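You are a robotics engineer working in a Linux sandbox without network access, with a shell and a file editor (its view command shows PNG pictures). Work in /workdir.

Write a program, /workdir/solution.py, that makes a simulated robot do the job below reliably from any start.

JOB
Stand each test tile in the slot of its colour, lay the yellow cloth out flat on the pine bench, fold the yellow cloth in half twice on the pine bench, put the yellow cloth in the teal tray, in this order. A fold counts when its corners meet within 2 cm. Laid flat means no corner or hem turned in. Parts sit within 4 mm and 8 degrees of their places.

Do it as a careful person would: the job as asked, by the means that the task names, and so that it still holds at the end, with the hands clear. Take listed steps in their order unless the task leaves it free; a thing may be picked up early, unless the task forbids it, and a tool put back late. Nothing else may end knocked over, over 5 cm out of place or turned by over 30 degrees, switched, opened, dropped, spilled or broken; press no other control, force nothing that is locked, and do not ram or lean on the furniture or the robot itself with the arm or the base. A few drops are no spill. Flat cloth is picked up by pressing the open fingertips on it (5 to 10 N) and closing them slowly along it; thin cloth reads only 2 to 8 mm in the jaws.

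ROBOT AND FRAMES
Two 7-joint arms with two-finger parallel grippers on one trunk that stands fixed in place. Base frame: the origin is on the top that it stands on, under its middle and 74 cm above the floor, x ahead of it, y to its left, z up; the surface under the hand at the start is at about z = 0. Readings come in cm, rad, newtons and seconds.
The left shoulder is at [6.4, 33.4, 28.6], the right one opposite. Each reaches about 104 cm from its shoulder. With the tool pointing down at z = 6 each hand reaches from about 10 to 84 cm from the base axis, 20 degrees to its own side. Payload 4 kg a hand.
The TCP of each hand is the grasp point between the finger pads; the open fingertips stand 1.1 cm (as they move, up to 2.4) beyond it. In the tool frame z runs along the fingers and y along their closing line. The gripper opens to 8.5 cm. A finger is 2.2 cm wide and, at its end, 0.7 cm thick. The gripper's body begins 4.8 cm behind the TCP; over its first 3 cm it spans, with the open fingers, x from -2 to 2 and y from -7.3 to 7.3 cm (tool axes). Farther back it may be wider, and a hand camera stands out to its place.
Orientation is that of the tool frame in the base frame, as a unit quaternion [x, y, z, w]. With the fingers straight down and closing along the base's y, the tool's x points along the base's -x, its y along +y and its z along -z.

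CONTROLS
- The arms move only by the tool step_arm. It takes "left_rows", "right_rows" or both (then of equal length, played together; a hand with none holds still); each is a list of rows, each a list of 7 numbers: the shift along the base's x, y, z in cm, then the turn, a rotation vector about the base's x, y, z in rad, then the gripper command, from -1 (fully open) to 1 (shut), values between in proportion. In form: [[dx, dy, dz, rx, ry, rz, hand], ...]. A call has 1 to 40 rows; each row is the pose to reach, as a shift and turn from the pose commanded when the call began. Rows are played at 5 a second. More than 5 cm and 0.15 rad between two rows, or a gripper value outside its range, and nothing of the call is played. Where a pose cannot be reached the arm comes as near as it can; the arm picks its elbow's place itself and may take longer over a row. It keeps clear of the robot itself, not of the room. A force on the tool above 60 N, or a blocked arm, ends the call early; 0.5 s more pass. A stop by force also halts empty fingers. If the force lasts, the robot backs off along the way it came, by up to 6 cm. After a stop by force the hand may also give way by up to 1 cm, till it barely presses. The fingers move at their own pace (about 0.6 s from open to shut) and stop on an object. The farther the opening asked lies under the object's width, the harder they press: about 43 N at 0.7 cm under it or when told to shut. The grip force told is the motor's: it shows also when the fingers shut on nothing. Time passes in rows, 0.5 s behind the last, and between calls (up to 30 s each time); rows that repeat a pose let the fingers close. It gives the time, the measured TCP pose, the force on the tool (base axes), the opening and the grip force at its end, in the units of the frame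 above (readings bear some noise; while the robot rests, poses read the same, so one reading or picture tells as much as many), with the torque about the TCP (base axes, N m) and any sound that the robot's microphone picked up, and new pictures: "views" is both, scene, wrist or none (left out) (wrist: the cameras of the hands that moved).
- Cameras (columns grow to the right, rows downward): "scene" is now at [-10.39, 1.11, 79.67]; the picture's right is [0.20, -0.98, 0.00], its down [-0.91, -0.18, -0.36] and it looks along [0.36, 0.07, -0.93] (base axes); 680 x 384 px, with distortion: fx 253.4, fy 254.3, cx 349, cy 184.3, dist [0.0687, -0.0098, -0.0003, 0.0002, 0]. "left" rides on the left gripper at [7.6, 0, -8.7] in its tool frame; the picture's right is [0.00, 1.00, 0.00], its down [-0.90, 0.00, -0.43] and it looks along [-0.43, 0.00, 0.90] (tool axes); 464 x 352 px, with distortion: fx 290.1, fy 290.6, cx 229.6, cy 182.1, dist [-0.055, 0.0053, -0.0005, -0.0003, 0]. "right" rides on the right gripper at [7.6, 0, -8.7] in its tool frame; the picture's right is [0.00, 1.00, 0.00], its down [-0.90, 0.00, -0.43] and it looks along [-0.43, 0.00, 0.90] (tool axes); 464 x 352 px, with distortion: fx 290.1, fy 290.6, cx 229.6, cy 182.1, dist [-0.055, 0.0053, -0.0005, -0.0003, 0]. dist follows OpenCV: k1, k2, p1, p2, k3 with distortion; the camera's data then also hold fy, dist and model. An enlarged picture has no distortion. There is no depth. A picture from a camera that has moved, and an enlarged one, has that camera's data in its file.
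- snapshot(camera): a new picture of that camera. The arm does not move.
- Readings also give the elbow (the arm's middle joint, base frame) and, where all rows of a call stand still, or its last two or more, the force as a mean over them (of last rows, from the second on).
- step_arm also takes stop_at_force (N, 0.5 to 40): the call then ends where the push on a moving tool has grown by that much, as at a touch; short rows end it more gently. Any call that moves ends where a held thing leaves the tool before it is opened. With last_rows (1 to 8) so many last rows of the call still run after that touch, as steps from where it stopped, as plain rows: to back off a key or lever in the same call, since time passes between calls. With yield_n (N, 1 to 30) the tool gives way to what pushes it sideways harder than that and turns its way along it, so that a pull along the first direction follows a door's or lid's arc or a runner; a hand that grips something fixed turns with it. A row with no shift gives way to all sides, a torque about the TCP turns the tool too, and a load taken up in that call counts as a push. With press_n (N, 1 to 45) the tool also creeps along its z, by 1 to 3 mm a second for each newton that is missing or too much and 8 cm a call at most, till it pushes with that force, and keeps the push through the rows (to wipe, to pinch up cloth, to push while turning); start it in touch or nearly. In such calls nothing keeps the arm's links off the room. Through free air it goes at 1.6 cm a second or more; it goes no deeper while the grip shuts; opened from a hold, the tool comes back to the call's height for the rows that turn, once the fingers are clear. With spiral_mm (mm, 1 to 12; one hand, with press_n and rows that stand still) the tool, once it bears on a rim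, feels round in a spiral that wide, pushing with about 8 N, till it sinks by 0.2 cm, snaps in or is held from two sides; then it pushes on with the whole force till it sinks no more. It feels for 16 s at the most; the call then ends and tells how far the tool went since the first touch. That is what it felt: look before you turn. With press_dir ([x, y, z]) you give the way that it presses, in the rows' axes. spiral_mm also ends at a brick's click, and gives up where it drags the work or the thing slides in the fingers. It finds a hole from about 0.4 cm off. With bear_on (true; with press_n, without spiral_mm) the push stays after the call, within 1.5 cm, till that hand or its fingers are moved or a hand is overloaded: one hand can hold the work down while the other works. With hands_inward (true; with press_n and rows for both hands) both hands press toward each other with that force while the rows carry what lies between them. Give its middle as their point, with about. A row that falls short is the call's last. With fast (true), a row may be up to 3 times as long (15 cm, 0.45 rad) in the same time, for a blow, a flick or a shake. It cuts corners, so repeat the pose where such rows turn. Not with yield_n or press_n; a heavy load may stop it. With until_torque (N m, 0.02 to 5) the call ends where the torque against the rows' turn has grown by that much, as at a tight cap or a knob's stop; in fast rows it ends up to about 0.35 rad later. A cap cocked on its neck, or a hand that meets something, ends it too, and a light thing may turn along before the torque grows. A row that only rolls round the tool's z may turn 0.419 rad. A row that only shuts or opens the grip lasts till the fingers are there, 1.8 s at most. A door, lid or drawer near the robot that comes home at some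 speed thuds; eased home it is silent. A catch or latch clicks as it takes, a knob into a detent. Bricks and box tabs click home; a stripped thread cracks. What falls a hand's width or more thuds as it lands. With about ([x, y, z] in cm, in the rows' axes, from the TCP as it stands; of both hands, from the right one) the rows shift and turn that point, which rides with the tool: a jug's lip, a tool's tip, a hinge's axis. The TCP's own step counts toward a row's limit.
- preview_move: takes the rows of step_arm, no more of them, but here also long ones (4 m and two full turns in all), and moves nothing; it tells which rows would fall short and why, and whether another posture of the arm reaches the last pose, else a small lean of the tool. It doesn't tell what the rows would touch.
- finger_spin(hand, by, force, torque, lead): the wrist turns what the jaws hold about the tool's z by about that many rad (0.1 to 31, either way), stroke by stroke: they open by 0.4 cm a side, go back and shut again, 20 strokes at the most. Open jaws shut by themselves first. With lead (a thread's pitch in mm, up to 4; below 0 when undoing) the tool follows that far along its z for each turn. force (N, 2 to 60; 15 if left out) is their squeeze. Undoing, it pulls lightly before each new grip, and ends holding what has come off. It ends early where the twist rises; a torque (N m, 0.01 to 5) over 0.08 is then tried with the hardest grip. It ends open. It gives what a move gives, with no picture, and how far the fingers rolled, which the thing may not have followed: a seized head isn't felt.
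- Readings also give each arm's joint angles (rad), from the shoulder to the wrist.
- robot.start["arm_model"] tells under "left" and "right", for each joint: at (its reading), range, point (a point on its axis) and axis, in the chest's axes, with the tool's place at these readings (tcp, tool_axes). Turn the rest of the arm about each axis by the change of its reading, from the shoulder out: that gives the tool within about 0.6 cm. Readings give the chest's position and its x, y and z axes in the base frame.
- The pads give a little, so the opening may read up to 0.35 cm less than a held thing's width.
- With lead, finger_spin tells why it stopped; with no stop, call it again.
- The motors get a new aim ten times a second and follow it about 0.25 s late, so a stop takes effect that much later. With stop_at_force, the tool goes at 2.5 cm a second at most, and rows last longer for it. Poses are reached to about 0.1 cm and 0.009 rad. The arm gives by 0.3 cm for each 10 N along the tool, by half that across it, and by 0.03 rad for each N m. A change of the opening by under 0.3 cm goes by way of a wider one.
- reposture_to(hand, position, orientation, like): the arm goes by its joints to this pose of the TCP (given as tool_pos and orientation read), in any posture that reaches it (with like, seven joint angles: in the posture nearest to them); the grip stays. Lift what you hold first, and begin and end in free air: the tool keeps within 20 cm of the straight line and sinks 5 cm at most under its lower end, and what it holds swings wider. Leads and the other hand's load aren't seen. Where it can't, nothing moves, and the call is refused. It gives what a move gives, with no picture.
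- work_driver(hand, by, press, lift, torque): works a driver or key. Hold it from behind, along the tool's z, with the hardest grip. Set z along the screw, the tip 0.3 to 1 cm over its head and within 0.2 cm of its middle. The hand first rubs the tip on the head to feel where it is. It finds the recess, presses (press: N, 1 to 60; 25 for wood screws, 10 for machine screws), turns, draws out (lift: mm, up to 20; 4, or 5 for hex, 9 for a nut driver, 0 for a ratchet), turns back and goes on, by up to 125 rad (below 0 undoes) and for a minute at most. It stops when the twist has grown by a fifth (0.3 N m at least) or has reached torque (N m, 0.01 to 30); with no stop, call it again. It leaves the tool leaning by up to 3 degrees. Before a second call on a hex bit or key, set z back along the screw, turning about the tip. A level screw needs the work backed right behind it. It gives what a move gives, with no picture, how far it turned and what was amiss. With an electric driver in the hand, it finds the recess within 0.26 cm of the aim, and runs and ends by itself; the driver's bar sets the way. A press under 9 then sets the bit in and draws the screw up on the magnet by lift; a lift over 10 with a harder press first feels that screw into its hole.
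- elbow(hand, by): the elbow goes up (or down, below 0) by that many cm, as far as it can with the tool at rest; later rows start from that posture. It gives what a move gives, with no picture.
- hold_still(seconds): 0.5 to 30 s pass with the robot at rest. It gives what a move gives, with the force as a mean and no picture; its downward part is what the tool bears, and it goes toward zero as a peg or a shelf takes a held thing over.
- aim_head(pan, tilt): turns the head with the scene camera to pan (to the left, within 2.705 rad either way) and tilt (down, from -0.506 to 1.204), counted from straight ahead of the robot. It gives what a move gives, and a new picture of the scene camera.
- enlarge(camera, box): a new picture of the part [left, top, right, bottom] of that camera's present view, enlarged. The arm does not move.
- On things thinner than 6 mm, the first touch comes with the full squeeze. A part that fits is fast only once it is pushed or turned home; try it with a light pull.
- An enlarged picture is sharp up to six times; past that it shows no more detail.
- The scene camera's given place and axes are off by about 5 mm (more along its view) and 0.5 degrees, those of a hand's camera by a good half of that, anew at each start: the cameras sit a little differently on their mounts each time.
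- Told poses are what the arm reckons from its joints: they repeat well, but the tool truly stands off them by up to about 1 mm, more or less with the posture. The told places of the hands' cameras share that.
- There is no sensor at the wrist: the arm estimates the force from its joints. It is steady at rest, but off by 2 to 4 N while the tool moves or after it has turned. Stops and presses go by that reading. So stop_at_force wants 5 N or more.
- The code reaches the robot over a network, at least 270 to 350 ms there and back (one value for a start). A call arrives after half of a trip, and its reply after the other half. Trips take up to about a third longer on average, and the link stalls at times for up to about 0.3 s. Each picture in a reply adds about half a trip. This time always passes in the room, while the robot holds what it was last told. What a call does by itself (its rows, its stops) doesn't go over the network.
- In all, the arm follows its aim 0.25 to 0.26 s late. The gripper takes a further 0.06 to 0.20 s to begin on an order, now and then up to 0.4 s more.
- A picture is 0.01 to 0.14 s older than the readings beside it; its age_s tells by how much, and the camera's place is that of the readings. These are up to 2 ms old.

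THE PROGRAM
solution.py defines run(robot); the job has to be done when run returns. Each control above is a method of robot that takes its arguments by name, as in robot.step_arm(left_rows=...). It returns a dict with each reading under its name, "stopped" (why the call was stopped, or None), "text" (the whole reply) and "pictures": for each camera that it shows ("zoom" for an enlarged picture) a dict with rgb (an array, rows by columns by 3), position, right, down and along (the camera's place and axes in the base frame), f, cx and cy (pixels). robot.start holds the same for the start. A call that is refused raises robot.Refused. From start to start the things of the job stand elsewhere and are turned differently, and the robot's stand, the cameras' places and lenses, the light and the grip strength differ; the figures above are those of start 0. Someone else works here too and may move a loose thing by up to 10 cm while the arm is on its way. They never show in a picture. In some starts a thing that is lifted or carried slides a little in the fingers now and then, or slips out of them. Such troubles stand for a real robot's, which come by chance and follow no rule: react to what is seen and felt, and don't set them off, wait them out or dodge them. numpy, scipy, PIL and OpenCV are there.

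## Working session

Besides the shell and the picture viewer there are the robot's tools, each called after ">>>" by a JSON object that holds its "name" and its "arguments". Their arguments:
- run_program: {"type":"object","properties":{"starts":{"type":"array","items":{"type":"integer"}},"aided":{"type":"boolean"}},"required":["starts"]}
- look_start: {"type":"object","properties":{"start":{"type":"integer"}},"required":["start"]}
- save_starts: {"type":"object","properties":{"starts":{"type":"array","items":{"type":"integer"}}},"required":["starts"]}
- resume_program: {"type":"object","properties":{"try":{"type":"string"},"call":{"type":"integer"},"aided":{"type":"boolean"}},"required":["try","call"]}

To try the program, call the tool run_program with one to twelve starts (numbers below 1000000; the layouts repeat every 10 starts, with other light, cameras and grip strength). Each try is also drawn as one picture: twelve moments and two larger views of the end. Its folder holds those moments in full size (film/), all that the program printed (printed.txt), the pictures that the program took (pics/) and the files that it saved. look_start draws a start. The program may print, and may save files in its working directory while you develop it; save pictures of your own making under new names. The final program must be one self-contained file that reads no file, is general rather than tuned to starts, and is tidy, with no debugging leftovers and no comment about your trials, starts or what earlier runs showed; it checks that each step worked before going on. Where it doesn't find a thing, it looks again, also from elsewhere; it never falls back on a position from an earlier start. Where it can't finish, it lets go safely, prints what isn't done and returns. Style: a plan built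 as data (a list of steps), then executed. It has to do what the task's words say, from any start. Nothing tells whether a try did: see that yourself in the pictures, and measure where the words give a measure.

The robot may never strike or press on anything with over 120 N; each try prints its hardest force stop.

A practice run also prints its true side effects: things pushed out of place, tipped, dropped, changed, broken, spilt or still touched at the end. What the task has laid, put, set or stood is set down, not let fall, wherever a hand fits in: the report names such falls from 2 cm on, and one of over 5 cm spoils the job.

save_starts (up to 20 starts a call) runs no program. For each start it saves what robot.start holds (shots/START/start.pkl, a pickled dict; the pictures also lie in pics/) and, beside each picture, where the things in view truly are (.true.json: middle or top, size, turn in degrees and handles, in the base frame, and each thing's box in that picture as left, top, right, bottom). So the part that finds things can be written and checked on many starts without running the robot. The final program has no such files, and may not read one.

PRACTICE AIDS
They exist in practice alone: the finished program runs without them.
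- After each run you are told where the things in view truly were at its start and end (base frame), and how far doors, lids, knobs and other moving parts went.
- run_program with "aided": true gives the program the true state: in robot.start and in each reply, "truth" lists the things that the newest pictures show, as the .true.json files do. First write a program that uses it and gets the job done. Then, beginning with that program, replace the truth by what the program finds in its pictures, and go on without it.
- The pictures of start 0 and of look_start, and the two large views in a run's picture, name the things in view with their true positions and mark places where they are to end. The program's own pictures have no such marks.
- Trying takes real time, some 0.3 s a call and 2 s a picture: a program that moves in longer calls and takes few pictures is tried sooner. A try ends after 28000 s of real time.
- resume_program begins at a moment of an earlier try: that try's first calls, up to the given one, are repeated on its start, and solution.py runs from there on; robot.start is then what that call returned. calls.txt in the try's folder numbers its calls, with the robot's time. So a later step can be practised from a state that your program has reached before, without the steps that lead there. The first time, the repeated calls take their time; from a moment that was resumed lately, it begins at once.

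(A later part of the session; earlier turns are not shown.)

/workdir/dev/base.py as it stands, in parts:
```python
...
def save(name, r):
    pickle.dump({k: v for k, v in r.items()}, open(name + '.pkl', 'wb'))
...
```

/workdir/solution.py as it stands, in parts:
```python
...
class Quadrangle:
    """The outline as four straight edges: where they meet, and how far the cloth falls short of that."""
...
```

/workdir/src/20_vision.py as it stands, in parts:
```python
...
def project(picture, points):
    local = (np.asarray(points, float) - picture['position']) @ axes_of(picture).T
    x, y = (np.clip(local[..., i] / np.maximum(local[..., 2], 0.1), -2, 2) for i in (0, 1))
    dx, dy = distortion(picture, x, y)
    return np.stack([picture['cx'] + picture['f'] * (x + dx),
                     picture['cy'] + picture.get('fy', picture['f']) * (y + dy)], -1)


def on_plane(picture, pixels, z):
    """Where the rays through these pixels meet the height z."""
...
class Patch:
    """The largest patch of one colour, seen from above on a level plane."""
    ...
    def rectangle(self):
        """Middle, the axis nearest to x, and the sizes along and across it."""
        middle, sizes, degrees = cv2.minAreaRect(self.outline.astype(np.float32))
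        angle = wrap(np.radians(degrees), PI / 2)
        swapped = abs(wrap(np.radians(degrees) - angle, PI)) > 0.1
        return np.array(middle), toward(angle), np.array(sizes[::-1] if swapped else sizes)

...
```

```bash
cd /workdir; cat src/20_vision.py | sed -n 1,400p | grep -n "class Patch" -A75; grep -n "def find" -B30 -A40 src/50_job.py | sed -n 1,110p; for s in 120 121 122 123 124 125 126 127 128 129; do echo $s $(ls runs/049_start$s/pics/*.png | xargs -n1 basename | tail -22 | tr '\n' ' '); done; cat runs/049_start123/pics/361_right.json
```

```text
95:class Patch:
96-    """The largest patch of one colour, seen from above on a level plane."""
97-    CELL, HALF = 0.2, 45
98-
99-    def __init__(self, picture, colour, centre, z):
100-        self.picture, self.colour, self.z, self.origin = picture, colour, z, np.asarray(centre, float) - self.HALF
101-        steps = np.arange(0, 2 * self.HALF, self.CELL)
102-        x, y = np.meshgrid(self.origin[0] + steps, self.origin[1] + steps)
103-        pixels = project(picture, np.dstack([x, y, np.full_like(x, z)])).astype(np.float32)
104-        self.seen, self.raw = (cv2.remap(mask.astype(np.float32), pixels, None, cv2.INTER_LINEAR) > 0.5
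105-                               for mask in (unobstructed(picture), coloured(picture, colour)))
106-        mask = cv2.morphologyEx(np.uint8(self.raw & self.seen), cv2.MORPH_CLOSE, disc(2))
107-        contours = cv2.findContours(mask, cv2.RETR_EXTERNAL, cv2.CHAIN_APPROX_NONE)[0]
108-        self.mask, self.area = np.zeros_like(mask), 0.0
109-        if contours:
110-            contour = max(contours, key=cv2.contourArea)
111-            cv2.drawContours(self.mask, [contour], 0, 1, -1)
112-            self.area = self.mask.sum() * self.CELL ** 2
113-            self.outline = self.origin + evenly_spaced(contour[::-1, 0]) * self.CELL  # anticlockwise
114-            self.middle = self.origin + np.argwhere(self.mask).mean(0)[::-1] * self.CELL
115-            self.whole = bool(self.seen[cv2.dilate(self.mask, disc(2)) > 0].all())
116-            self.depths = cv2.distanceTransform(self.mask, cv2.DIST_L2, 5) * self.CELL
117-
118-    def cells(self, points):
119-        index = np.round((np.asarray(points) - self.origin) / self.CELL).astype(int)
120-        index = np.clip(index, 0, len(self.mask) - 1)
121-        return index[..., 1], index[..., 0]
122-
123-    def depth(self, points):
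124-        """How far inside the patch the points lie."""
125-        return self.depths[self.cells(points)]
126-
127-    def unevenness(self, points):
128-        """How much the lightness varies among the points; ridges and flaps show in it."""
129-        pixels = project(self.picture, np.c_[points, np.full(len(points), self.z)])
130-        return float(map_coordinates(self.picture['tints'][..., 2], pixels.T[::-1], order=1, mode='nearest').std())
131-
132-    def deepest(self):
133-        return self.origin + np.array(np.unravel_index(self.depths.argmax(), self.depths.shape))[::-1] * self.CELL
134-
135-    def rectangle(self):
136-        """Middle, the axis nearest to x, and the sizes along and across it."""
137-        middle, sizes, degrees = cv2.minAreaRect(self.outline.astype(np.float32))
138-        angle = wrap(np.radians(degrees), PI / 2)
139-        swapped = abs(wrap(np.radians(degrees) - angle, PI)) > 0.1
140-        return np.array(middle), toward(angle), np.array(sizes[::-1] if swapped else sizes)
141-
142-    def unmoved(self, picture, slack):
143-        """Whether a new picture shows the outline within slack of where it was, allowing for raised edges."""
144-        low, high = (Patch(picture, self.colour, self.origin + self.HALF, self.z + rise) for rise in (0, 1.2))
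145-        rim, near = disc(int(slack / self.CELL)), cv2.dilate(self.mask, disc(int(8 / self.CELL))) > 0
146-        shown = cv2.dilate(low.mask | high.mask | low.raw, disc(3)) > 0
147-        gone = (cv2.erode(self.mask & self.raw, rim) > 0) & low.seen & high.seen & ~shown
148-        come = (cv2.dilate(self.mask, rim) == 0) & near & (low.mask & high.mask > 0)
149-        return (gone.sum() + come.sum()) * self.CELL ** 2 < 5
150-
151-
152-def blobs(picture, colour, least):
153-    """The pixels of each patch of a colour that has at least so many, largest first."""
154-    mask = cv2.morphologyEx(np.uint8(coloured(picture, colour)), cv2.MORPH_OPEN, disc(1))
155-    count, labels, stats, _ = cv2.connectedComponentsWithStats(mask)
156-    order = sorted(range(1, count), key=lambda i: -stats[i, cv2.CC_STAT_AREA])
157-    return [np.argwhere(labels == i)[:, ::-1] for i in order if stats[i, cv2.CC_STAT_AREA] >= least]
158-
159-
160-def glimpse(picture, colour, z):
161-    """Roughly where the largest patch of a colour within the arms' reach lies, or None."""
162-    spots = [on_plane(picture, pixels.mean(0), z) for pixels in blobs(picture, colour, 25)]
163-    return next((spot for spot in spots if 8 < spot[0] < 65 and abs(spot[1]) < 110), None)
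164-
165-
1-# ---------------------------------------------------------------- the bench
2-
3-WORK_X, SURVEY_HEIGHT, HOVER_Z = 41.0, 54, 8.0
4-TRAY_HALF, TRAY_RIM_Z, LANE, FINGER_ROOM = 9.5, 2.5, 40, 4.0
5-THINGS = {'cloth': ('yellow', 0.2, 60), 'tray': ('teal', TRAY_RIM_Z, 120)}
6-
7-
8-class Job:
9-    """The robot and what it has learnt about the bench."""
10-
11-    def __init__(self, robot):
12-        self.rig = Rig(robot)
13-        scene = self.rig.picture('scene')
14-        self.last_seen = {thing: glimpse(scene, colour, z) for thing, (colour, z, _) in THINGS.items()}
15-        self.tile_hints = [spot for colour in ('red', 'green') if (spot := glimpse(scene, colour, REST_Z)) is not None]
16-        self.rest = self.tiles_at = self.place = self.tray_home = None
17-        self.leeway = 0.0  # how much the test for lying flat has been eased
18-
19-    def aside(self, hand, y):
20-        """A pose in which the hand leaves the bench round y to the other one."""
21-        side = OUTWARD[hand][1]
22-        p = pose([WORK_X + 2, side * max(side * y + 32, 12)], 22, self.rig.aim[hand][3], gap=4)
23-        easy = easy_yaw(hand, p)
24-        return eased(hand, altered(p, yaw=np.clip(p[3], easy - 1.6, easy + 1.6)))
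25-
26:    def find(self, thing, yaws=None):
27-        """Look at a thing from above, and along the bench if it is not where it was last seen."""
28-        colour, z, least = THINGS[thing]
29-        spots = [self.last_seen[thing]] * (self.last_seen[thing] is not None)
30-        spots += [np.array([WORK_X - 5, y]) for y in (-25, 5, -55)]
31-        for spot in spots:
32-            for height in (SURVEY_HEIGHT, SURVEY_HEIGHT, SURVEY_HEIGHT + 6):
33-                spot = np.array([np.clip(spot[0], 34, 46), spot[1]])
34-                picture = self.rig.look(spot, height, yaws, self.aside('left', spot[1]))
35-                patch = Patch(picture, colour, spot, z)
36-                if patch.area < least:
37-                    break
38-                spot = self.last_seen[thing] = patch.middle
39-                if patch.whole:
40-                    return patch
41-        raise Trouble(f'the {thing} is not to be seen')
42-
43-    def hover(self, grips, patch, slack):
44-        """Bring the hands over their grips; tell whether the thing still lies as it was seen."""
45-        goals = {hand: altered(grip, z=HOVER_Z + patch.z) for hand, grip in grips.items()}
46-        for hand in set(HANDS) - set(grips):
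47-            goals[hand] = self.aside(hand, grips[OTHER[hand]][1])
48-        self.rig.unwind('right', eased('right', altered(goals['right'], z=TRAVEL_Z + 5)))
49-        return (self.rig.travel(goals, hold=1, views='wrist')
50-                and all(patch.unmoved(self.rig.picture(hand), slack) for hand in grips))
51-
52-    def hindrance(self, p):
53-        """Zero where a low hand keeps off the things to the left of the free lane and off the tray's rim."""
54-        if self.place is None:
55-            return 0.0
56-        balls, radii = p[:3] + rotation(p).apply(HAND_BALLS[:, :3]), HAND_BALLS[:, 3]
57-        overhang = (balls[:, 1] + radii - self.place[1] - LANE / 2)[balls[:, 2] - radii < 12].max(initial=0)
58-        fingers = p[:2] + np.outer([1, -1], across(toward(p[3])) * (p[6] / 2 + 0.5))
59-        off_rim = np.abs(np.abs(fingers - self.last_seen['tray']).max(1) - TRAY_HALF).min()
60-        return 0.3 * overhang + 15 * max(0, 2.2 - off_rim) * (p[2] < TRAY_RIM_Z)
61-
62-    def let_go(self, hands, gap=4.0):
63-        aims = {hand: altered(self.rig.aim[hand], gap=max(gap, self.rig.aim[hand][6])) for hand in hands}
64-        self.rig.move({hand: [p, p, p, altered(p, z=max(p[2], HOVER_Z + 2))] for hand, p in aims.items()},
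65-                      despite_loss=True)
66-
120 150_left.png 150_right.png 151_left.png 151_right.png 152_left.png 152_right.png 165_left.png 165_right.png 166_left.png 166_right.png 167_left.png 167_right.png 168_left.png 168_right.png 174_left.png 174_right.png 175_left.png 175_right.png 177_left.png 177_right.png 183_left.png 183_right.png
121 279_left.png 279_right.png 289_left.png 289_right.png 290_left.png 290_right.png 301_left.png 301_right.png 302_left.png 302_right.png 303_left.png 303_right.png 304_left.png 304_right.png 310_left.png 310_right.png 311_left.png 311_right.png 313_left.png 313_right.png 318_left.png 318_right.png
122 218_left.png 218_right.png 219_left.png 219_right.png 220_left.png 220_right.png 231_left.png 231_right.png 232_left.png 232_right.png 233_left.png 233_right.png 234_left.png 234_right.png 240_left.png 240_right.png 241_left.png 241_right.png 243_left.png 243_right.png 248_left.png 248_right.png
123 332_left.png 332_right.png 333_left.png 333_right.png 334_left.png 334_right.png 344_left.png 344_right.png 345_left.png 345_right.png 346_left.png 346_right.png 347_left.png 347_right.png 353_left.png 353_right.png 354_left.png 354_right.png 356_left.png 356_right.png 361_left.png 361_right.png
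124 402_left.png 402_right.png 412_left.png 412_right.png 413_left.png 413_right.png 424_left.png 424_right.png 425_left.png 425_right.png 426_left.png 426_right.png 427_left.png 427_right.png 432_left.png 432_right.png 433_left.png 433_right.png 435_left.png 435_right.png 441_left.png 441_right.png
125 271_left.png 271_right.png 281_left.png 281_right.png 282_left.png 282_right.png 292_left.png 292_right.png 293_left.png 293_right.png 294_left.png 294_right.png 296_left.png 296_right.png 301_left.png 301_right.png 302_left.png 302_right.png 305_left.png 305_right.png 310_left.png 310_right.png
126 231_left.png 231_right.png 242_left.png 242_right.png 244_left.png 244_right.png 255_left.png 255_right.png 256_left.png 256_right.png 257_left.png 257_right.png 258_left.png 258_right.png 263_left.png 263_right.png 265_left.png 265_right.png 267_left.png 267_right.png 272_left.png 272_right.png
127 215_left.png 215_right.png 226_left.png 226_right.png 227_left.png 227_right.png 238_left.png 238_right.png 239_left.png 239_right.png 240_left.png 240_right.png 241_left.png 241_right.png 246_left.png 246_right.png 247_left.png 247_right.png 250_left.png 250_right.png 255_left.png 255_right.png
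128 334_left.png 334_right.png 341_left.png 341_right.png 342_left.png 342_right.png 345_left.png 345_right.png 355_left.png 355_right.png 356_left.png 356_right.png 357_left.png 357_right.png 362_left.png 362_right.png 363_left.png 363_right.png 365_left.png 365_right.png 371_left.png 371_right.png
129 186_left.png 186_right.png 198_left.png 198_right.png 199_left.png 199_right.png 209_left.png 209_right.png 210_left.png 210_right.png 211_left.png 211_right.png 212_left.png 212_right.png 218_left.png 218_right.png 219_left.png 219_right.png 221_left.png 221_right.png 227_left.png 227_right.png
{"position": [46.07, -12.6, 54.01], "right": [-1.0, 0.0017, 0.0068], "down": [0.0027, 0.9898, 0.1422], "along": [-0.0065, 0.1423, -0.9898], "f": 290.1, "cx": 229.6, "cy": 182.1, "fy": 290.6, "dist": [-0.055, 0.0053, -0.0005, -0.0003, 0], "model": "radial", "age_s": 0.082}
```

View /workdir/runs/049_start123/film.png

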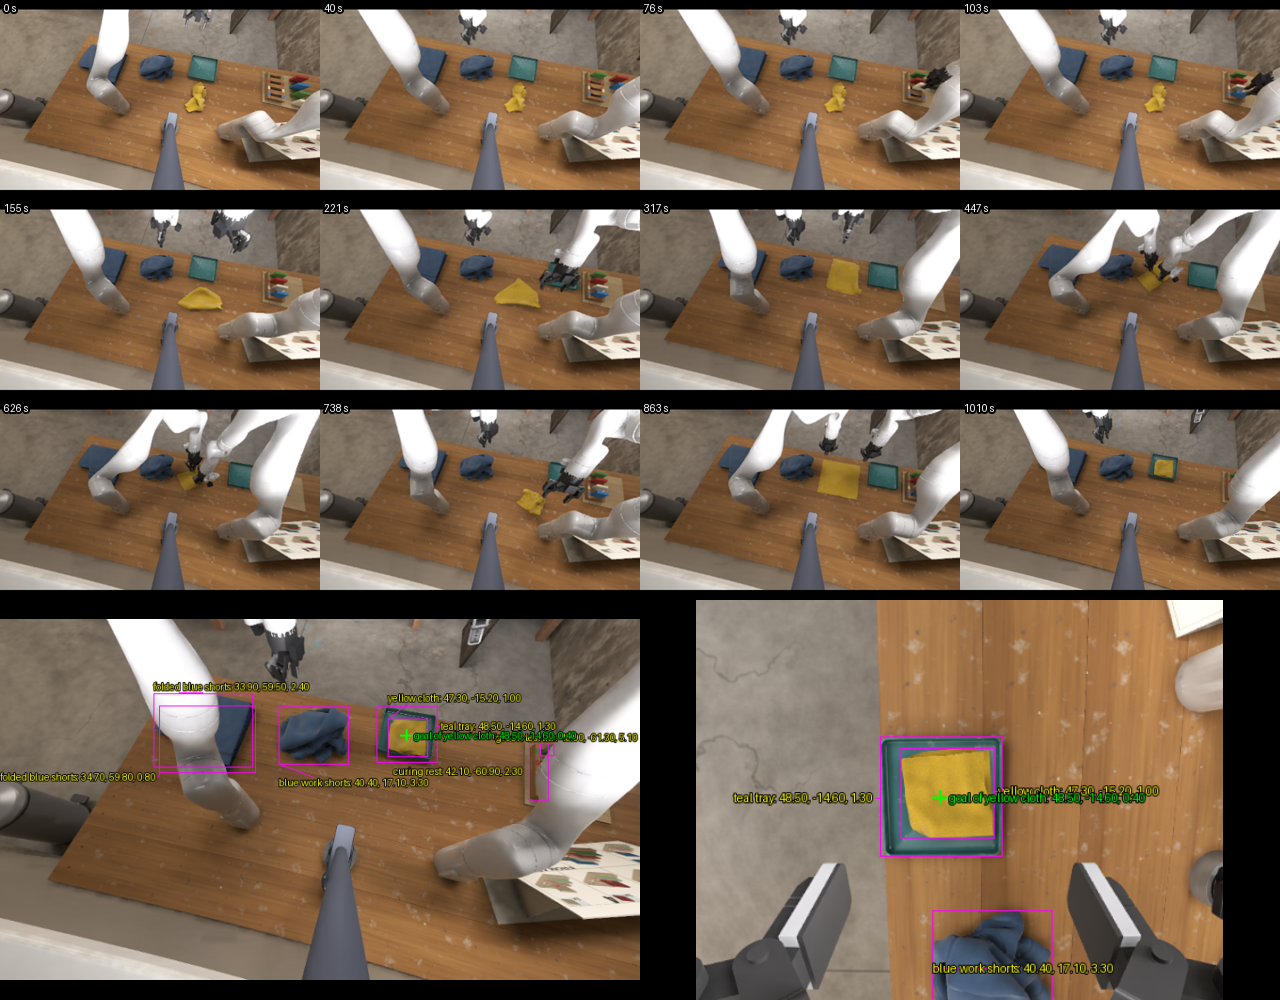

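```bash
cd /workdir; cat dev/t32.py | head -60; sed -n 1,94p src/20_vision.py | grep -n "def \|tints"; cat > dev/u1.py <<'E'
import sys, glob, json, os
exec(open('solution.py').read())
from PIL import Image, ImageDraw
def load(png):
    j=json.load(open(png[:-4]+'.json')); p={k:(np.array(v,float) if isinstance(v,list) else v) for k,v in j.items()}
    p['rgb']=np.array(Image.open(png).convert('RGB')); p['gap']=8.5
    return p
def rect(p,c,half=10,px=320,z=0.2):
    s=np.linspace(half,-half,px); y,x=np.meshgrid(c[1]+s,c[0]+s)
    m=project(p,np.dstack([x,y,np.full_like(x,z)])).astype(np.float32)
    return cv2.remap(p['rgb'],m,None,cv2.INTER_CUBIC)
if __name__=='__main__':
  cols=[]
  for d in sys.argv[1:]:
    found=[]
    for png in sorted(glob.glob(d+'/pics/*_right.png'))[-12:]:
        p=load(png)
        if p['position'][2]<50: continue
        c=on_plane(p,np.array([230,150.]),0.2)
        cl=Patch(p,'yellow',c,0.2)
        if 120<cl.area<260 and cl.whole:
            q=Quadrangle(cl)
            print(d[-3:],os.path.basename(png),'mid',cl.middle.round(1),'area %.0f'%cl.area,'sides',q.sides.round(1),'rect',cl.rectangle()[2].round(2),'lacks',q.lacks.round(1),'wav %.2f'%q.waviness)
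            found.append(rect(p,cl.middle,px=256))
    cols.append(np.vstack([found[0],found[-1]]))
  rows=[np.hstack(cols[i:i+5]) for i in range(0,len(cols),5)]
  Image.fromarray(np.vstack(rows)).save('tmp/u1.png')
E
python3 dev/u1.py runs/049_start12?
```

```text
import re,sys,glob
for f in sorted(sum((glob.glob('runs/%s_*'%a) for a in sys.argv[1:]),[])):
    L=open(f+'/log.txt').read().split('\n'); n=0; g=None; gaps=[]; cl=''
    for i,l in enumerate(L):
        if l.startswith('RES fold1'): gaps=[]
        if 'pinch_layers/raise_ridge' in l: gaps.append(re.findall(r' g([\d.]+)',l)[1])
        if l.startswith('== cloth'): cl=l
        if l.startswith('RES fold2') and 'spread' in l and gaps:
            st=[x for x in L[i:] if x.startswith('RES stow') and 'spread' in x]
            fail='FAILED' in L[i-1]
            print(f[-2:],gaps,'REJ' if fail else 'acc',re.search(r'spread \S+',l).group(),l[l.index('[['):],'|',cl.split()[2],re.search(r'\[[^\]]*\] misfit \[[^\]]*\]',cl).group(),'| stow',re.search(r'spread \S+',st[0]).group() if st and not fail else '')
3:def axes_of(picture):
7:def distortion(picture, x, y):
15:def project(picture, points):
23:def on_plane(picture, pixels, z):
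36:def corrected(picture, error):
43:def tints(picture):
51:def is_yellow(red, yellow, light):
68:def coloured(picture, colour):
69:    if 'tints' not in picture:
70:        picture['tints'] = tints(picture)
71:    return COLOURS[colour](*np.moveaxis(picture['tints'], 2, 0))
74:def unobstructed(picture):
83:def disc(radius):
87:def evenly_spaced(loop):
120 165_right.png mid [ 26.2 -17.5] area 201 sides [12.1 13.8 13.3 13.9] rect [14.6 14.2] lacks [1.1 0.5 0.2 0.5] wav 0.10
120 166_right.png mid [ 26.2 -17.4] area 201 sides [12.2 13.5 13.5 13.8] rect [14.6 14. ] lacks [1.1 0.6 0.2 0.5] wav 0.09
120 174_right.png mid [ 25.9 -17. ] area 199 sides [12.  13.8 13.3 13.8] rect [14.55 14.  ] lacks [1.2 0.5 0.2 0.5] wav 0.09
120 175_right.png mid [ 26.3 -17.2] area 201 sides [12.2 13.7 13.3 14. ] rect [14.59 14.  ] lacks [1.1 0.5 0.3 0.4] wav 0.08
120 183_right.png mid [ 46.9 -18. ] area 192 sides [11.9 13.  13.3 13.7] rect [14.09 13.9 ] lacks [1.4 0.3 0.2 0.4] wav 0.11
121 301_right.png mid [ 26.1 -30.8] area 200 sides [13.5 13.5 13.2 13.6] rect [14.24 14.2 ] lacks [0.3 0.4 0.6 0.3] wav 0.06
121 302_right.png mid [ 26.1 -30.7] area 201 sides [13.3 13.6 13.4 13.6] rect [14.31 14.22] lacks [0.3 0.4 0.5 0.3] wav 0.10
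121 310_right.png mid [ 26.  -30.9] area 198 sides [13.2 13.5 13.4 13.4] rect [14.   14.25] lacks [0.3 0.4 0.5 0.3] wav 0.06
121 311_right.png mid [ 26.  -30.9] area 201 sides [13.2 13.6 13.2 14. ] rect [14.4  14.16] lacks [0.3 0.4 0.5 0.2] wav 0.07
121 318_right.png mid [ 47.  -30.7] area 192 sides [13.3 13.2 13.3 12.9] rect [13.97 13.93] lacks [0.5 0.2 0.3 0.4] wav 0.08
122 231_right.png mid [ 25.8 -17.6] area 198 sides [13.2 13.4 13.4 13.5] rect [14.2 14. ] lacks [0.4 0.3 0.2 0.6] wav 0.06
122 232_right.png mid [ 25.8 -17.6] area 198 sides [13.4 13.4 13.6 13.4] rect [14.14 14.07] lacks [0.5 0.1 0.3 0.4] wav 0.08
122 240_right.png mid [ 26.  -17.9] area 197 sides [13.1 13.4 13.6 13.1] rect [14.08 14.1 ] lacks [0.4 0.4 0.5 0.5] wav 0.07
122 241_right.png mid [ 25.8 -17.8] area 198 sides [13.2 13.6 13.4 13.5] rect [14.17 14.02] lacks [0.4 0.3 0.3 0.4] wav 0.06
122 248_right.png mid [ 46.1 -15.4] area 187 sides [12.8 12.8 13.2 13.1] rect [13.8 13.6] lacks [0.6 0.2 0.3 0.5] wav 0.08
123 344_right.png mid [ 26.  -14.3] area 196 sides [11.9 12.8 13.1 14. ] rect [14.4  14.31] lacks [1.1 0.4 0.8 0.7] wav 0.11
123 345_right.png mid [ 26.  -14.4] area 199 sides [12.  13.  13.2 13.9] rect [14.6  14.51] lacks [1.1 0.3 0.9 0.9] wav 0.11
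123 353_right.png mid [ 26.1 -14.6] area 197 sides [12.2 12.8 13.1 13.8] rect [14.51 14.53] lacks [1.1 0.4 0.7 0.9] wav 0.13
123 354_right.png mid [ 26.2 -14.6] area 198 sides [12.  12.7 13.2 14. ] rect [14.42 14.42] lacks [1.2 0.3 0.9 0.8] wav 0.15
123 361_right.png mid [ 47.  -15.1] area 190 sides [11.2 13.1 13.1 13.6] rect [14.2  14.15] lacks [1.3 0.6 0.6 0.6] wav 0.18
124 424_right.png mid [ 26.7 -33.6] area 204 sides [13.  13.7 13.8 13.5] rect [14.62 14.31] lacks [0.3 0.4 0.7 0.4] wav 0.11
124 425_right.png mid [ 26.7 -33.5] area 205 sides [13.  13.8 13.9 13.7] rect [14.68 14.33] lacks [0.3 0.1 0.8 0.4] wav 0.12
124 432_right.png mid [ 26.1 -33. ] area 205 sides [13.  14.  13.8 13.6] rect [14.62 14.49] lacks [0.2 0.3 0.8 0.6] wav 0.14
124 433_right.png mid [ 25.8 -33.4] area 205 sides [12.9 14.  13.6 13.3] rect [14.62 14.53] lacks [0.3 0.3 1.  0.5] wav 0.14
124 441_right.png mid [ 48.  -33.7] area 196 sides [13.  13.1 14.1 12.6] rect [13.97 14.44] lacks [0.4 0.5 0.7 0.4] wav 0.09
125 292_right.png mid [ 26.  -18.1] area 204 sides [13.5 13.6 13.8 13.7] rect [14.4 14.2] lacks [0.3 0.4 0.4 0.3] wav 0.08
125 293_right.png mid [ 25.9 -18. ] area 203 sides [13.3 13.6 13.8 13.7] rect [14.38 14.2 ] lacks [0.4 0.3 0.5 0.3] wav 0.08
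125 301_right.png mid [ 26.4 -17.8] area 202 sides [13.4 13.7 13.6 13.5] rect [14.2 14.2] lacks [0.4 0.4 0.4 0.2] wav 0.08
125 302_right.png mid [ 26.3 -18. ] area 203 sides [13.6 13.4 13.8 13.6] rect [14.31 14.2 ] lacks [0.3 0.4 0.4 0.2] wav 0.08
125 310_right.png mid [ 46.8 -18.2] area 194 sides [13.2 13.5 13.4 13.4] rect [14.18 13.98] lacks [0.2 0.4 0.3 0.2] wav 0.06
126 255_right.png mid [ 25.7 -19.4] area 206 sides [13.6 13.6 13.4 13.6] rect [14.47 14.21] lacks [0.4 0.6 0.5 0.3] wav 0.05
126 256_right.png mid [ 25.7 -19.4] area 206 sides [13.7 13.4 13.6 13.5] rect [14.48 14.27] lacks [0.5 0.5 0.6 0.4] wav 0.04
126 263_right.png mid [ 25.9 -19.4] area 203 sides [13.4 13.6 13.5 13.6] rect [14.31 14.2 ] lacks [0.3 0.6 0.5 0.4] wav 0.09
126 265_right.png mid [ 26.  -19.5] area 207 sides [13.5 13.4 13.3 13.7] rect [14.69 14.18] lacks [0.6 0.4 0.7 0.4] wav 0.07
126 272_right.png mid [ 46.4 -19.5] area 198 sides [13.4 13.4 13.4 13.3] rect [14.25 14.02] lacks [0.3 0.4 0.3 0.5] wav 0.08
127 238_right.png mid [ 26.8 -17.8] area 202 sides [13.1 13.8 13.  14. ] rect [14.4 14. ] lacks [0.5 0.2 0.7 0.4] wav 0.11
127 239_right.png mid [ 26.8 -17.8] area 203 sides [13.4 13.8 13.  14.1] rect [14.6  14.09] lacks [0.5 0.1 0.7 0.3] wav 0.10
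127 246_right.png mid [ 26.5 -17.1] area 203 sides [13.3 14.2 12.7 13.9] rect [14.6  14.18] lacks [0.5 0.2 0.9 0.3] wav 0.11
127 247_right.png mid [ 26.9 -17.4] area 204 sides [13.3 13.8 13.  14. ] rect [14.4 14.2] lacks [0.5 0.2 0.9 0.3] wav 0.07
127 255_right.png mid [ 47.5 -18. ] area 199 sides [13.2 13.7 13.  14.1] rect [14.4 13.8] lacks [0.3 0.2 0.4 0.3] wav 0.09
128 355_right.png mid [ 26.3 -34. ] area 199 sides [12.4 13.4 13.5 14. ] rect [14.72 14.47] lacks [0.2 0.5 0.9 0.7] wav 0.19
128 362_right.png mid [ 26.5 -33.8] area 197 sides [12.7 13.2 13.8 13.6] rect [14.5  14.67] lacks [0.1 0.4 0.7 0.6] wav 0.17
128 363_right.png mid [ 26.5 -33.4] area 199 sides [12.6 13.3 13.7 13.7] rect [14.6  14.73] lacks [0.2 0.4 0.9 0.6] wav 0.15
128 371_right.png mid [ 47.3 -34.4] area 189 sides [12.6 13.  13.2 13.5] rect [13.8 13.8] lacks [0.1 0.7 0.5 0.2] wav 0.08
129 209_right.png mid [ 26.5 -18.5] area 195 sides [13.5 13.3 13.5 13.4] rect [13.96 14.  ] lacks [0.3 0.2 0.3 0.3] wav 0.05
129 210_right.png mid [ 26.5 -18.5] area 198 sides [13.5 13.2 13.4 13.4] rect [14.   14.13] lacks [0.3 0.4 0.5 0.3] wav 0.05
129 218_right.png mid [ 26.1 -18.2] area 195 sides [13.4 13.1 13.4 13.3] rect [13.97 14.1 ] lacks [0.3 0.4 0.4 0.5] wav 0.11
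129 219_right.png mid [ 26.5 -18.3] area 198 sides [13.3 13.3 13.6 13.5] rect [14.17 14.1 ] lacks [0.3 0.5 0.4 0.4] wav 0.08
129 227_right.png mid [ 47.4 -18.4] area 188 sides [13.4 13.1 13.  13.1] rect [13.6 13.8] lacks [0.3 0.3 0.3 0.2] wav 0.08
```

View /workdir/tmp/u1.png

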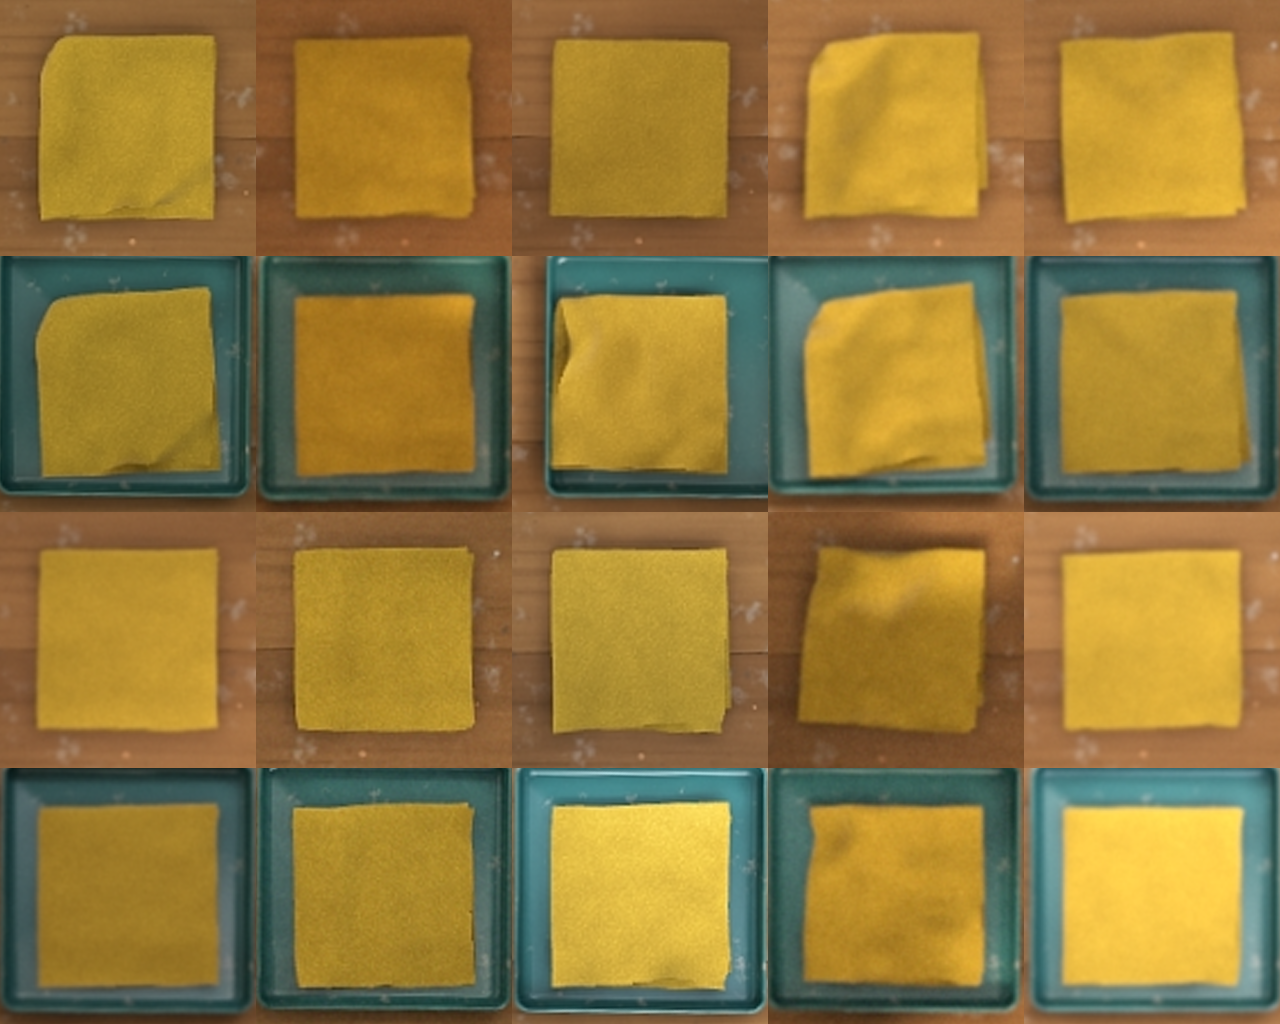

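```bash
cd /workdir; python3 dev/t32.py 044 045 046 2>&1 | cut -c1-260; sed -n '/^def pinch(/,/^def take/p' src/60_cloth.py; grep -n "def scoop" -A22 src/*.py;  grep -n "def take" -A25 src/*.py
```

```text
60 ['0.40', '0.40'] acc spread 0.7 [[0.4, 0.2, 0.1], [0.0, -0.1, 0.1], [-0.3, 0.1, 0.1], [-0.2, -0.1, 0.3]] | 14 [14.2 14.2] misfit [0.63 0.09] | stow spread 0.5
62 ['0.27'] acc spread 1.4 [[0.7, -0.4, 0.1], [-0.4, 0.5, 0.1], [-0.1, 0.2, 0.3], [-0.3, -0.2, 0.4]] | 13 [14.6 14.2] misfit [0.48 0.05] | stow spread 0.5
63 ['0.41'] acc spread 1.8 [[0.4, -0.3, 0.1], [-0.0, -0.2, 0.1], [-0.5, 0.5, 0.1], [0.2, -0.1, 1.7]] | 14 [14.2 14.2] misfit [0.5  0.08] | stow spread 2.0
64 ['0.33'] REJ spread 1.6 [[1.0, -0.0, 0.1], [-0.5, 0.0, 0.1], [-0.5, 0.5, 0.2], [0.1, -0.5, 0.2]] | 23 [27.9 14.2] misfit [0.47 0.06] | stow 
65 ['0.19', '0.28'] REJ spread 1.9 [[0.4, 0.1, 0.1], [-0.5, 0.4, 0.1], [-0.9, -0.1, 0.2], [0.9, -0.5, 0.4]] | 13 [14.9 14.4] misfit [0.72 0.09] | stow 
66 ['0.32'] acc spread 1.4 [[0.4, -0.1, 0.1], [-0.6, 0.5, 0.1], [-0.5, -0.2, 0.7], [0.6, -0.1, 0.5]] | 13 [15. 14.] misfit [0.71 0.11] | stow spread 2.9
67 ['0.21', '0.21', '0.28'] acc spread 1.8 [[1.0, 0.0, 0.1], [-0.5, 0.1, 0.1], [-0.3, 0.0, 0.1], [-0.2, -0.1, 1.5]] | 15 [14.2 14.2] misfit [0.63 0.11] | stow spread 1.5
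69 ['0.32'] acc spread 1.4 [[1.0, 0.3, 0.1], [-0.4, 0.1, 0.1], [-0.4, 0.0, 0.2], [-0.1, -0.4, 0.3]] | 13 [14.3 14.2] misfit [0.37 0.06] | stow spread 1.0
70 ['0.34'] acc spread 1.1 [[0.6, -0.1, 0.1], [-0.2, -0.1, 0.2], [-0.5, -0.0, 0.2], [0.1, 0.4, 0.4]] | 24 [14.5 14.4] misfit [0.63 0.06] | stow spread 0.7
72 ['0.29', '0.31'] REJ spread 2.4 [[0.8, -0.9, 0.1], [-0.4, -0.2, 0.8], [-0.8, 0.3, 0.7], [0.3, 0.9, 1.6]] | 19 [14.5 14.8] misfit [1.24 0.14] | stow 
72 ['0.21', '0.21', '0.21', '0.29'] REJ spread 3.5 [[1.8, -0.8, 0.9], [-1.3, 0.7, 0.4], [-1.2, 0.9, 1.5], [0.6, -0.8, 1.2]] | 31 [15.4 14.3] misfit [1.61 0.12] | stow 
73 ['0.22', '0.07', '0.25', '1.37', '1.37', '1.37', '1.33'] REJ spread 27.1 [[9.8, -8.1, 0.7], [10.7, -8.7, 0.4], [-10.3, 8.4, 0.1], [-10.2, 8.4, 0.2]] | 23 [27.8 14. ] misfit [0.74 0.1 ] | stow 
74 ['0.36'] acc spread 1.3 [[0.7, -0.1, 0.1], [-0.3, -0.1, 0.1], [-0.6, 0.1, 0.1], [0.1, 0.1, 0.4]] | 25 [14.2 13.8] misfit [0.48 0.05] | stow spread 0.8
75 ['0.21', '0.27', '0.32'] REJ spread 2.2 [[0.4, -0.5, 0.1], [0.1, -1.1, 0.1], [-0.3, 0.9, 1.0], [-0.0, 0.7, 0.9]] | 16 [14.5 15.5] misfit [1.56 0.16] | stow 
75 ['0.27'] acc spread 1.2 [[0.6, -0.1, 0.1], [-0.2, -0.0, 0.1], [-0.1, -0.0, 0.6], [-0.1, 0.2, 1.0]] | 31 [14.4 14.2] misfit [0.55 0.06] | stow spread 1.2
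78 ['0.20', '0.29'] acc spread 2.2 [[1.1, -0.8, 0.2], [-0.9, 0.3, 0.1], [-0.8, 0.1, 0.5], [0.6, 0.2, 0.6]] | 12 [14.7 14.7] misfit [1.05 0.1 ] | stow spread 2.2
78 ['0.55', '0.32'] REJ spread 2.1 [[0.7, -0.9, 0.2], [-0.4, -0.6, 0.5], [-0.3, 0.9, 0.7], [0.0, 0.7, 0.7]] | 35 [27.5 14. ] misfit [0.57 0.12] | stow 
79 ['0.24', '1.17', '0.29'] REJ spread 3.0 [[0.2, 0.1, 0.1], [0.1, -0.2, 0.2], [-1.2, 1.1, 0.5], [0.8, -1.0, 0.6]] | 16 [14.9 14.7] misfit [1.8  0.14] | stow 
80 ['0.22', '0.22', '0.29'] acc spread 1.7 [[1.1, -0.1, 0.1], [-0.4, 0.1, 0.1], [-0.6, 0.1, 0.2], [-0.2, 0.1, 0.7]] | 17 [14.2 14.1] misfit [0.43 0.05] | stow spread 0.9
81 ['0.20', '0.20', '0.20', '0.32'] acc spread 2.0 [[0.5, -0.2, 0.1], [-0.2, -0.3, 0.1], [-0.0, 0.5, 1.5], [-0.2, 0.1, 1.9]] | 22 [14.2 14.2] misfit [0.41 0.08] | stow spread 1.4
83 ['0.24'] REJ spread 24.9 [[8.9, -8.4, 0.7], [9.4, -8.0, 0.7], [-9.3, 7.8, 0.1], [-9.1, 8.5, 0.1]] | 18 [25.8 14.1] misfit [0.66 0.31] | stow 
83 ['1.12'] REJ spread 25.8 [[10.0, -8.0, 1.3], [10.1, -8.0, 0.1], [-8.7, 9.6, 0.1], [-11.3, 6.5, 0.1]] | 26 [27.7 15. ] misfit [1.87 0.29] | stow 
84 ['0.20', '0.29'] acc spread 2.8 [[1.6, -0.7, 0.2], [-0.8, 0.9, 0.1], [-0.8, 0.0, 0.2], [-0.1, -0.3, 0.8]] | 18 [14.8 14.2] misfit [0.62 0.08] | stow spread 2.0
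85 ['0.21', '0.36'] acc spread 1.4 [[0.9, 0.2, 0.1], [-0.0, -0.1, 0.1], [-0.5, 0.0, 0.1], [-0.2, -0.1, 0.9]] | 17 [14.2 14.2] misfit [0.41 0.08] | stow spread 1.0
87 ['0.21', '0.27'] acc spread 2.0 [[0.6, -0.2, 0.1], [-0.5, 0.1, 0.4], [-0.5, -0.1, 0.5], [0.3, 0.2, 2.0]] | 23 [14.4 14. ] misfit [0.53 0.08] | stow spread 1.7
88 ['0.31'] acc spread 1.7 [[1.0, -0.2, 0.1], [-0.4, 0.1, 0.1], [-0.6, 0.3, 0.1], [-0.1, -0.1, 0.5]] | 21 [14.5 14.1] misfit [0.45 0.09] | stow spread 0.9
89 ['0.27'] acc spread 1.4 [[0.4, -0.1, 0.1], [-0.2, 0.1, 0.1], [-0.3, 0.1, 0.1], [0.1, -0.2, 1.4]] | 13 [14.4 14.3] misfit [0.41 0.05] | stow spread 1.5
90 ['0.21', '0.21', '0.24'] REJ spread 2.6 [[0.7, -0.6, 0.1], [-0.6, 0.1, 0.1], [-0.9, 1.2, 0.2], [0.7, -0.7, 1.1]] | 22 [15.4 14.2] misfit [1.64 0.07] | stow 
92 ['0.28'] acc spread 1.2 [[0.4, 0.0, 0.1], [-0.5, 0.2, 0.6], [-0.3, -0.3, 0.7], [0.4, 0.1, 1.3]] | 20 [14.4 14.2] misfit [0.75 0.09] | stow spread 1.3
93 ['0.32'] acc spread 0.8 [[0.4, 0.2, 0.1], [-0.2, -0.2, 0.1], [-0.1, 0.0, 0.2], [-0.0, -0.1, 0.7]] | 13 [14.2 14.4] misfit [0.53 0.08] | stow spread 0.8
94 ['0.20'] REJ spread 24.5 [[8.5, -8.0, 0.2], [9.0, -8.4, 0.2], [-8.7, 8.1, 0.1], [-8.9, 8.3, 0.7]] | 13 [27.4 14.6] misfit [1.02 0.19] | stow 
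95 ['0.19', '0.19'] REJ spread 27.5 [[9.4, -7.8, 0.7], [10.9, -9.1, 0.4], [-10.1, 8.7, 0.1], [-10.1, 8.2, 0.1]] | 26 [27.6 14.1] misfit [0.6  0.17] | stow 
def pinch(rig, grips, force=9, steps=10, shifts=None):
    return gather(rig, grips, force, steps, shifts=shifts) and raise_ridge(rig, grips)


def pinch_layers(rig, grips):
    """Pinch two layers: gather them half way, then shut without bearing down, so that their ridges nest.

    The right hand is at the open side; its opening tells whether it holds both ridges, unpleated."""
    half_way = {'left': 1.6, 'right': 3.0}
    if not gather(rig, grips, 8, 7, until=half_way, press_dir=[0, 0, -1]):
        return False
    for path in (((0.55, 3.0), (0.55, 2.3), (0.55, 1.6), (0.55, 1.0)), ((0.85, 1.0), (0.85, 1.0), (0.85, 0))):
        rig.move({hand: [altered(rig.aim[hand], z=z if hand == 'right' else LEFT_SHUT_Z, gap=min(gap, half_way[hand]))
                         for z, gap in path] for hand in HANDS}, despite_loss=True)
    return raise_ridge(rig, grips) and BOTH_LAYERS[0] < rig.gap('right') < BOTH_LAYERS[1]


def unpinch(job, grips):
    """Undo a pinch: press the fingertips on the cloth again and open them along it."""
    rig = job.rig
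    if rig.move({hand: altered(rig.aim[hand], z=0.6 + length(rig.aim[hand][4:6])) for hand in grips}, step=1.5, despite_loss=True):
        rig.press({hand: [altered(rig.aim[hand], gap=(p[6] + 1) * share) for share in np.r_[np.zeros(4), np.linspace(0, 1, 8)]]
                   for hand, p in grips.items()}, 8)
    job.let_go(grips)


def scoop(rig, grips, outward):
    """Close the outer fingers on a folded edge and rise with it, so that it stands up in the jaws."""
    def stage(p, closed, rise):
        return altered(p, xy=p[:2] - outward * p[6] * closed / 2, z=p[2] + rise, gap=p[6] * (1 - closed))

    if not rig.move(grips, step=2.5):
        return False
    path = ((0.11, 0), (0.22, 0), (0.33, 0.05), (0.44, 0.25), (0.55, 0.6), (0.66, 0.9), (0.77, 0.9), (0.77, 0.9),
            (0.77, 0.5), (0.77, 0.2), (0.88, 0.2), (1, 0.2), (1, 0.2))
    rig.move({hand: [stage(p, *step) for step in path] for hand, p in grips.items()}, despite_loss=True)
    return holds(rig, grips)


def take(job, patch, grips, slack, grasp=pinch, **options):
src/60_cloth.py:58:def scoop(rig, grips, outward):
src/60_cloth.py-59-    """Close the outer fingers on a folded edge and rise with it, so that it stands up in the jaws."""
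src/60_cloth.py-60-    def stage(p, closed, rise):
src/60_cloth.py-61-        return altered(p, xy=p[:2] - outward * p[6] * closed / 2, z=p[2] + rise, gap=p[6] * (1 - closed))
src/60_cloth.py-62-
src/60_cloth.py-63-    if not rig.move(grips, step=2.5):
src/60_cloth.py-64-        return False
src/60_cloth.py-65-    path = ((0.11, 0), (0.22, 0), (0.33, 0.05), (0.44, 0.25), (0.55, 0.6), (0.66, 0.9), (0.77, 0.9), (0.77, 0.9),
src/60_cloth.py-66-            (0.77, 0.5), (0.77, 0.2), (0.88, 0.2), (1, 0.2), (1, 0.2))
src/60_cloth.py-67-    rig.move({hand: [stage(p, *step) for step in path] for hand, p in grips.items()}, despite_loss=True)
src/60_cloth.py-68-    return holds(rig, grips)
src/60_cloth.py-69-
src/60_cloth.py-70-
src/60_cloth.py-71-def take(job, patch, grips, slack, grasp=pinch, **options):
src/60_cloth.py-72-    """Hover over the grips and, if the cloth still lies there, pinch it; tell whether the hands hold it."""
src/60_cloth.py-73-    if not job.hover(grips, patch, slack):
src/60_cloth.py-74-        return False
src/60_cloth.py-75-    if grasp(job.rig, grips, **options):
src/60_cloth.py-76-        return True
src/60_cloth.py-77-    unpinch(job, grips)
src/60_cloth.py-78-    return False
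src/60_cloth.py-79-
src/60_cloth.py-80-
src/60_cloth.py:71:def take(job, patch, grips, slack, grasp=pinch, **options):
src/60_cloth.py-72-    """Hover over the grips and, if the cloth still lies there, pinch it; tell whether the hands hold it."""
src/60_cloth.py-73-    if not job.hover(grips, patch, slack):
src/60_cloth.py-74-        return False
src/60_cloth.py-75-    if grasp(job.rig, grips, **options):
src/60_cloth.py-76-        return True
src/60_cloth.py-77-    unpinch(job, grips)
src/60_cloth.py-78-    return False
src/60_cloth.py-79-
src/60_cloth.py-80-
src/60_cloth.py-81-def ways_through(stations):
src/60_cloth.py-82-    return {hand: [eased(hand, station[hand]) for station in stations] for hand in stations[0]}
src/60_cloth.py-83-
src/60_cloth.py-84-
src/60_cloth.py-85-def carry(rig, stations, step=4.0, **options):
src/60_cloth.py-86-    """Move the holding hands through stations, each a pose for every one of them."""
src/60_cloth.py-87-    return rig.move(ways_through(stations), step=step, despite_loss=True, **options)
src/60_cloth.py-88-
src/60_cloth.py-89-
src/60_cloth.py-90-def swing(start, end, heights):
src/60_cloth.py-91-    """Stations that turn and shift a pair of hands together from start to end."""
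src/60_cloth.py-92-    (a, b), (c, d) = ([poses[hand][:2] for hand in HANDS] for poses in (start, end))
src/60_cloth.py-93-    stations = []
src/60_cloth.py-94-    for share, z in zip(np.linspace(0, 1, len(heights)), heights):
src/60_cloth.py-95-        half = toward(heading(a - b) + share * wrap(heading(c - d) - heading(a - b))) / 2
src/60_cloth.py-96-        half *= length(a - b) + share * (length(c - d) - length(a - b))
```

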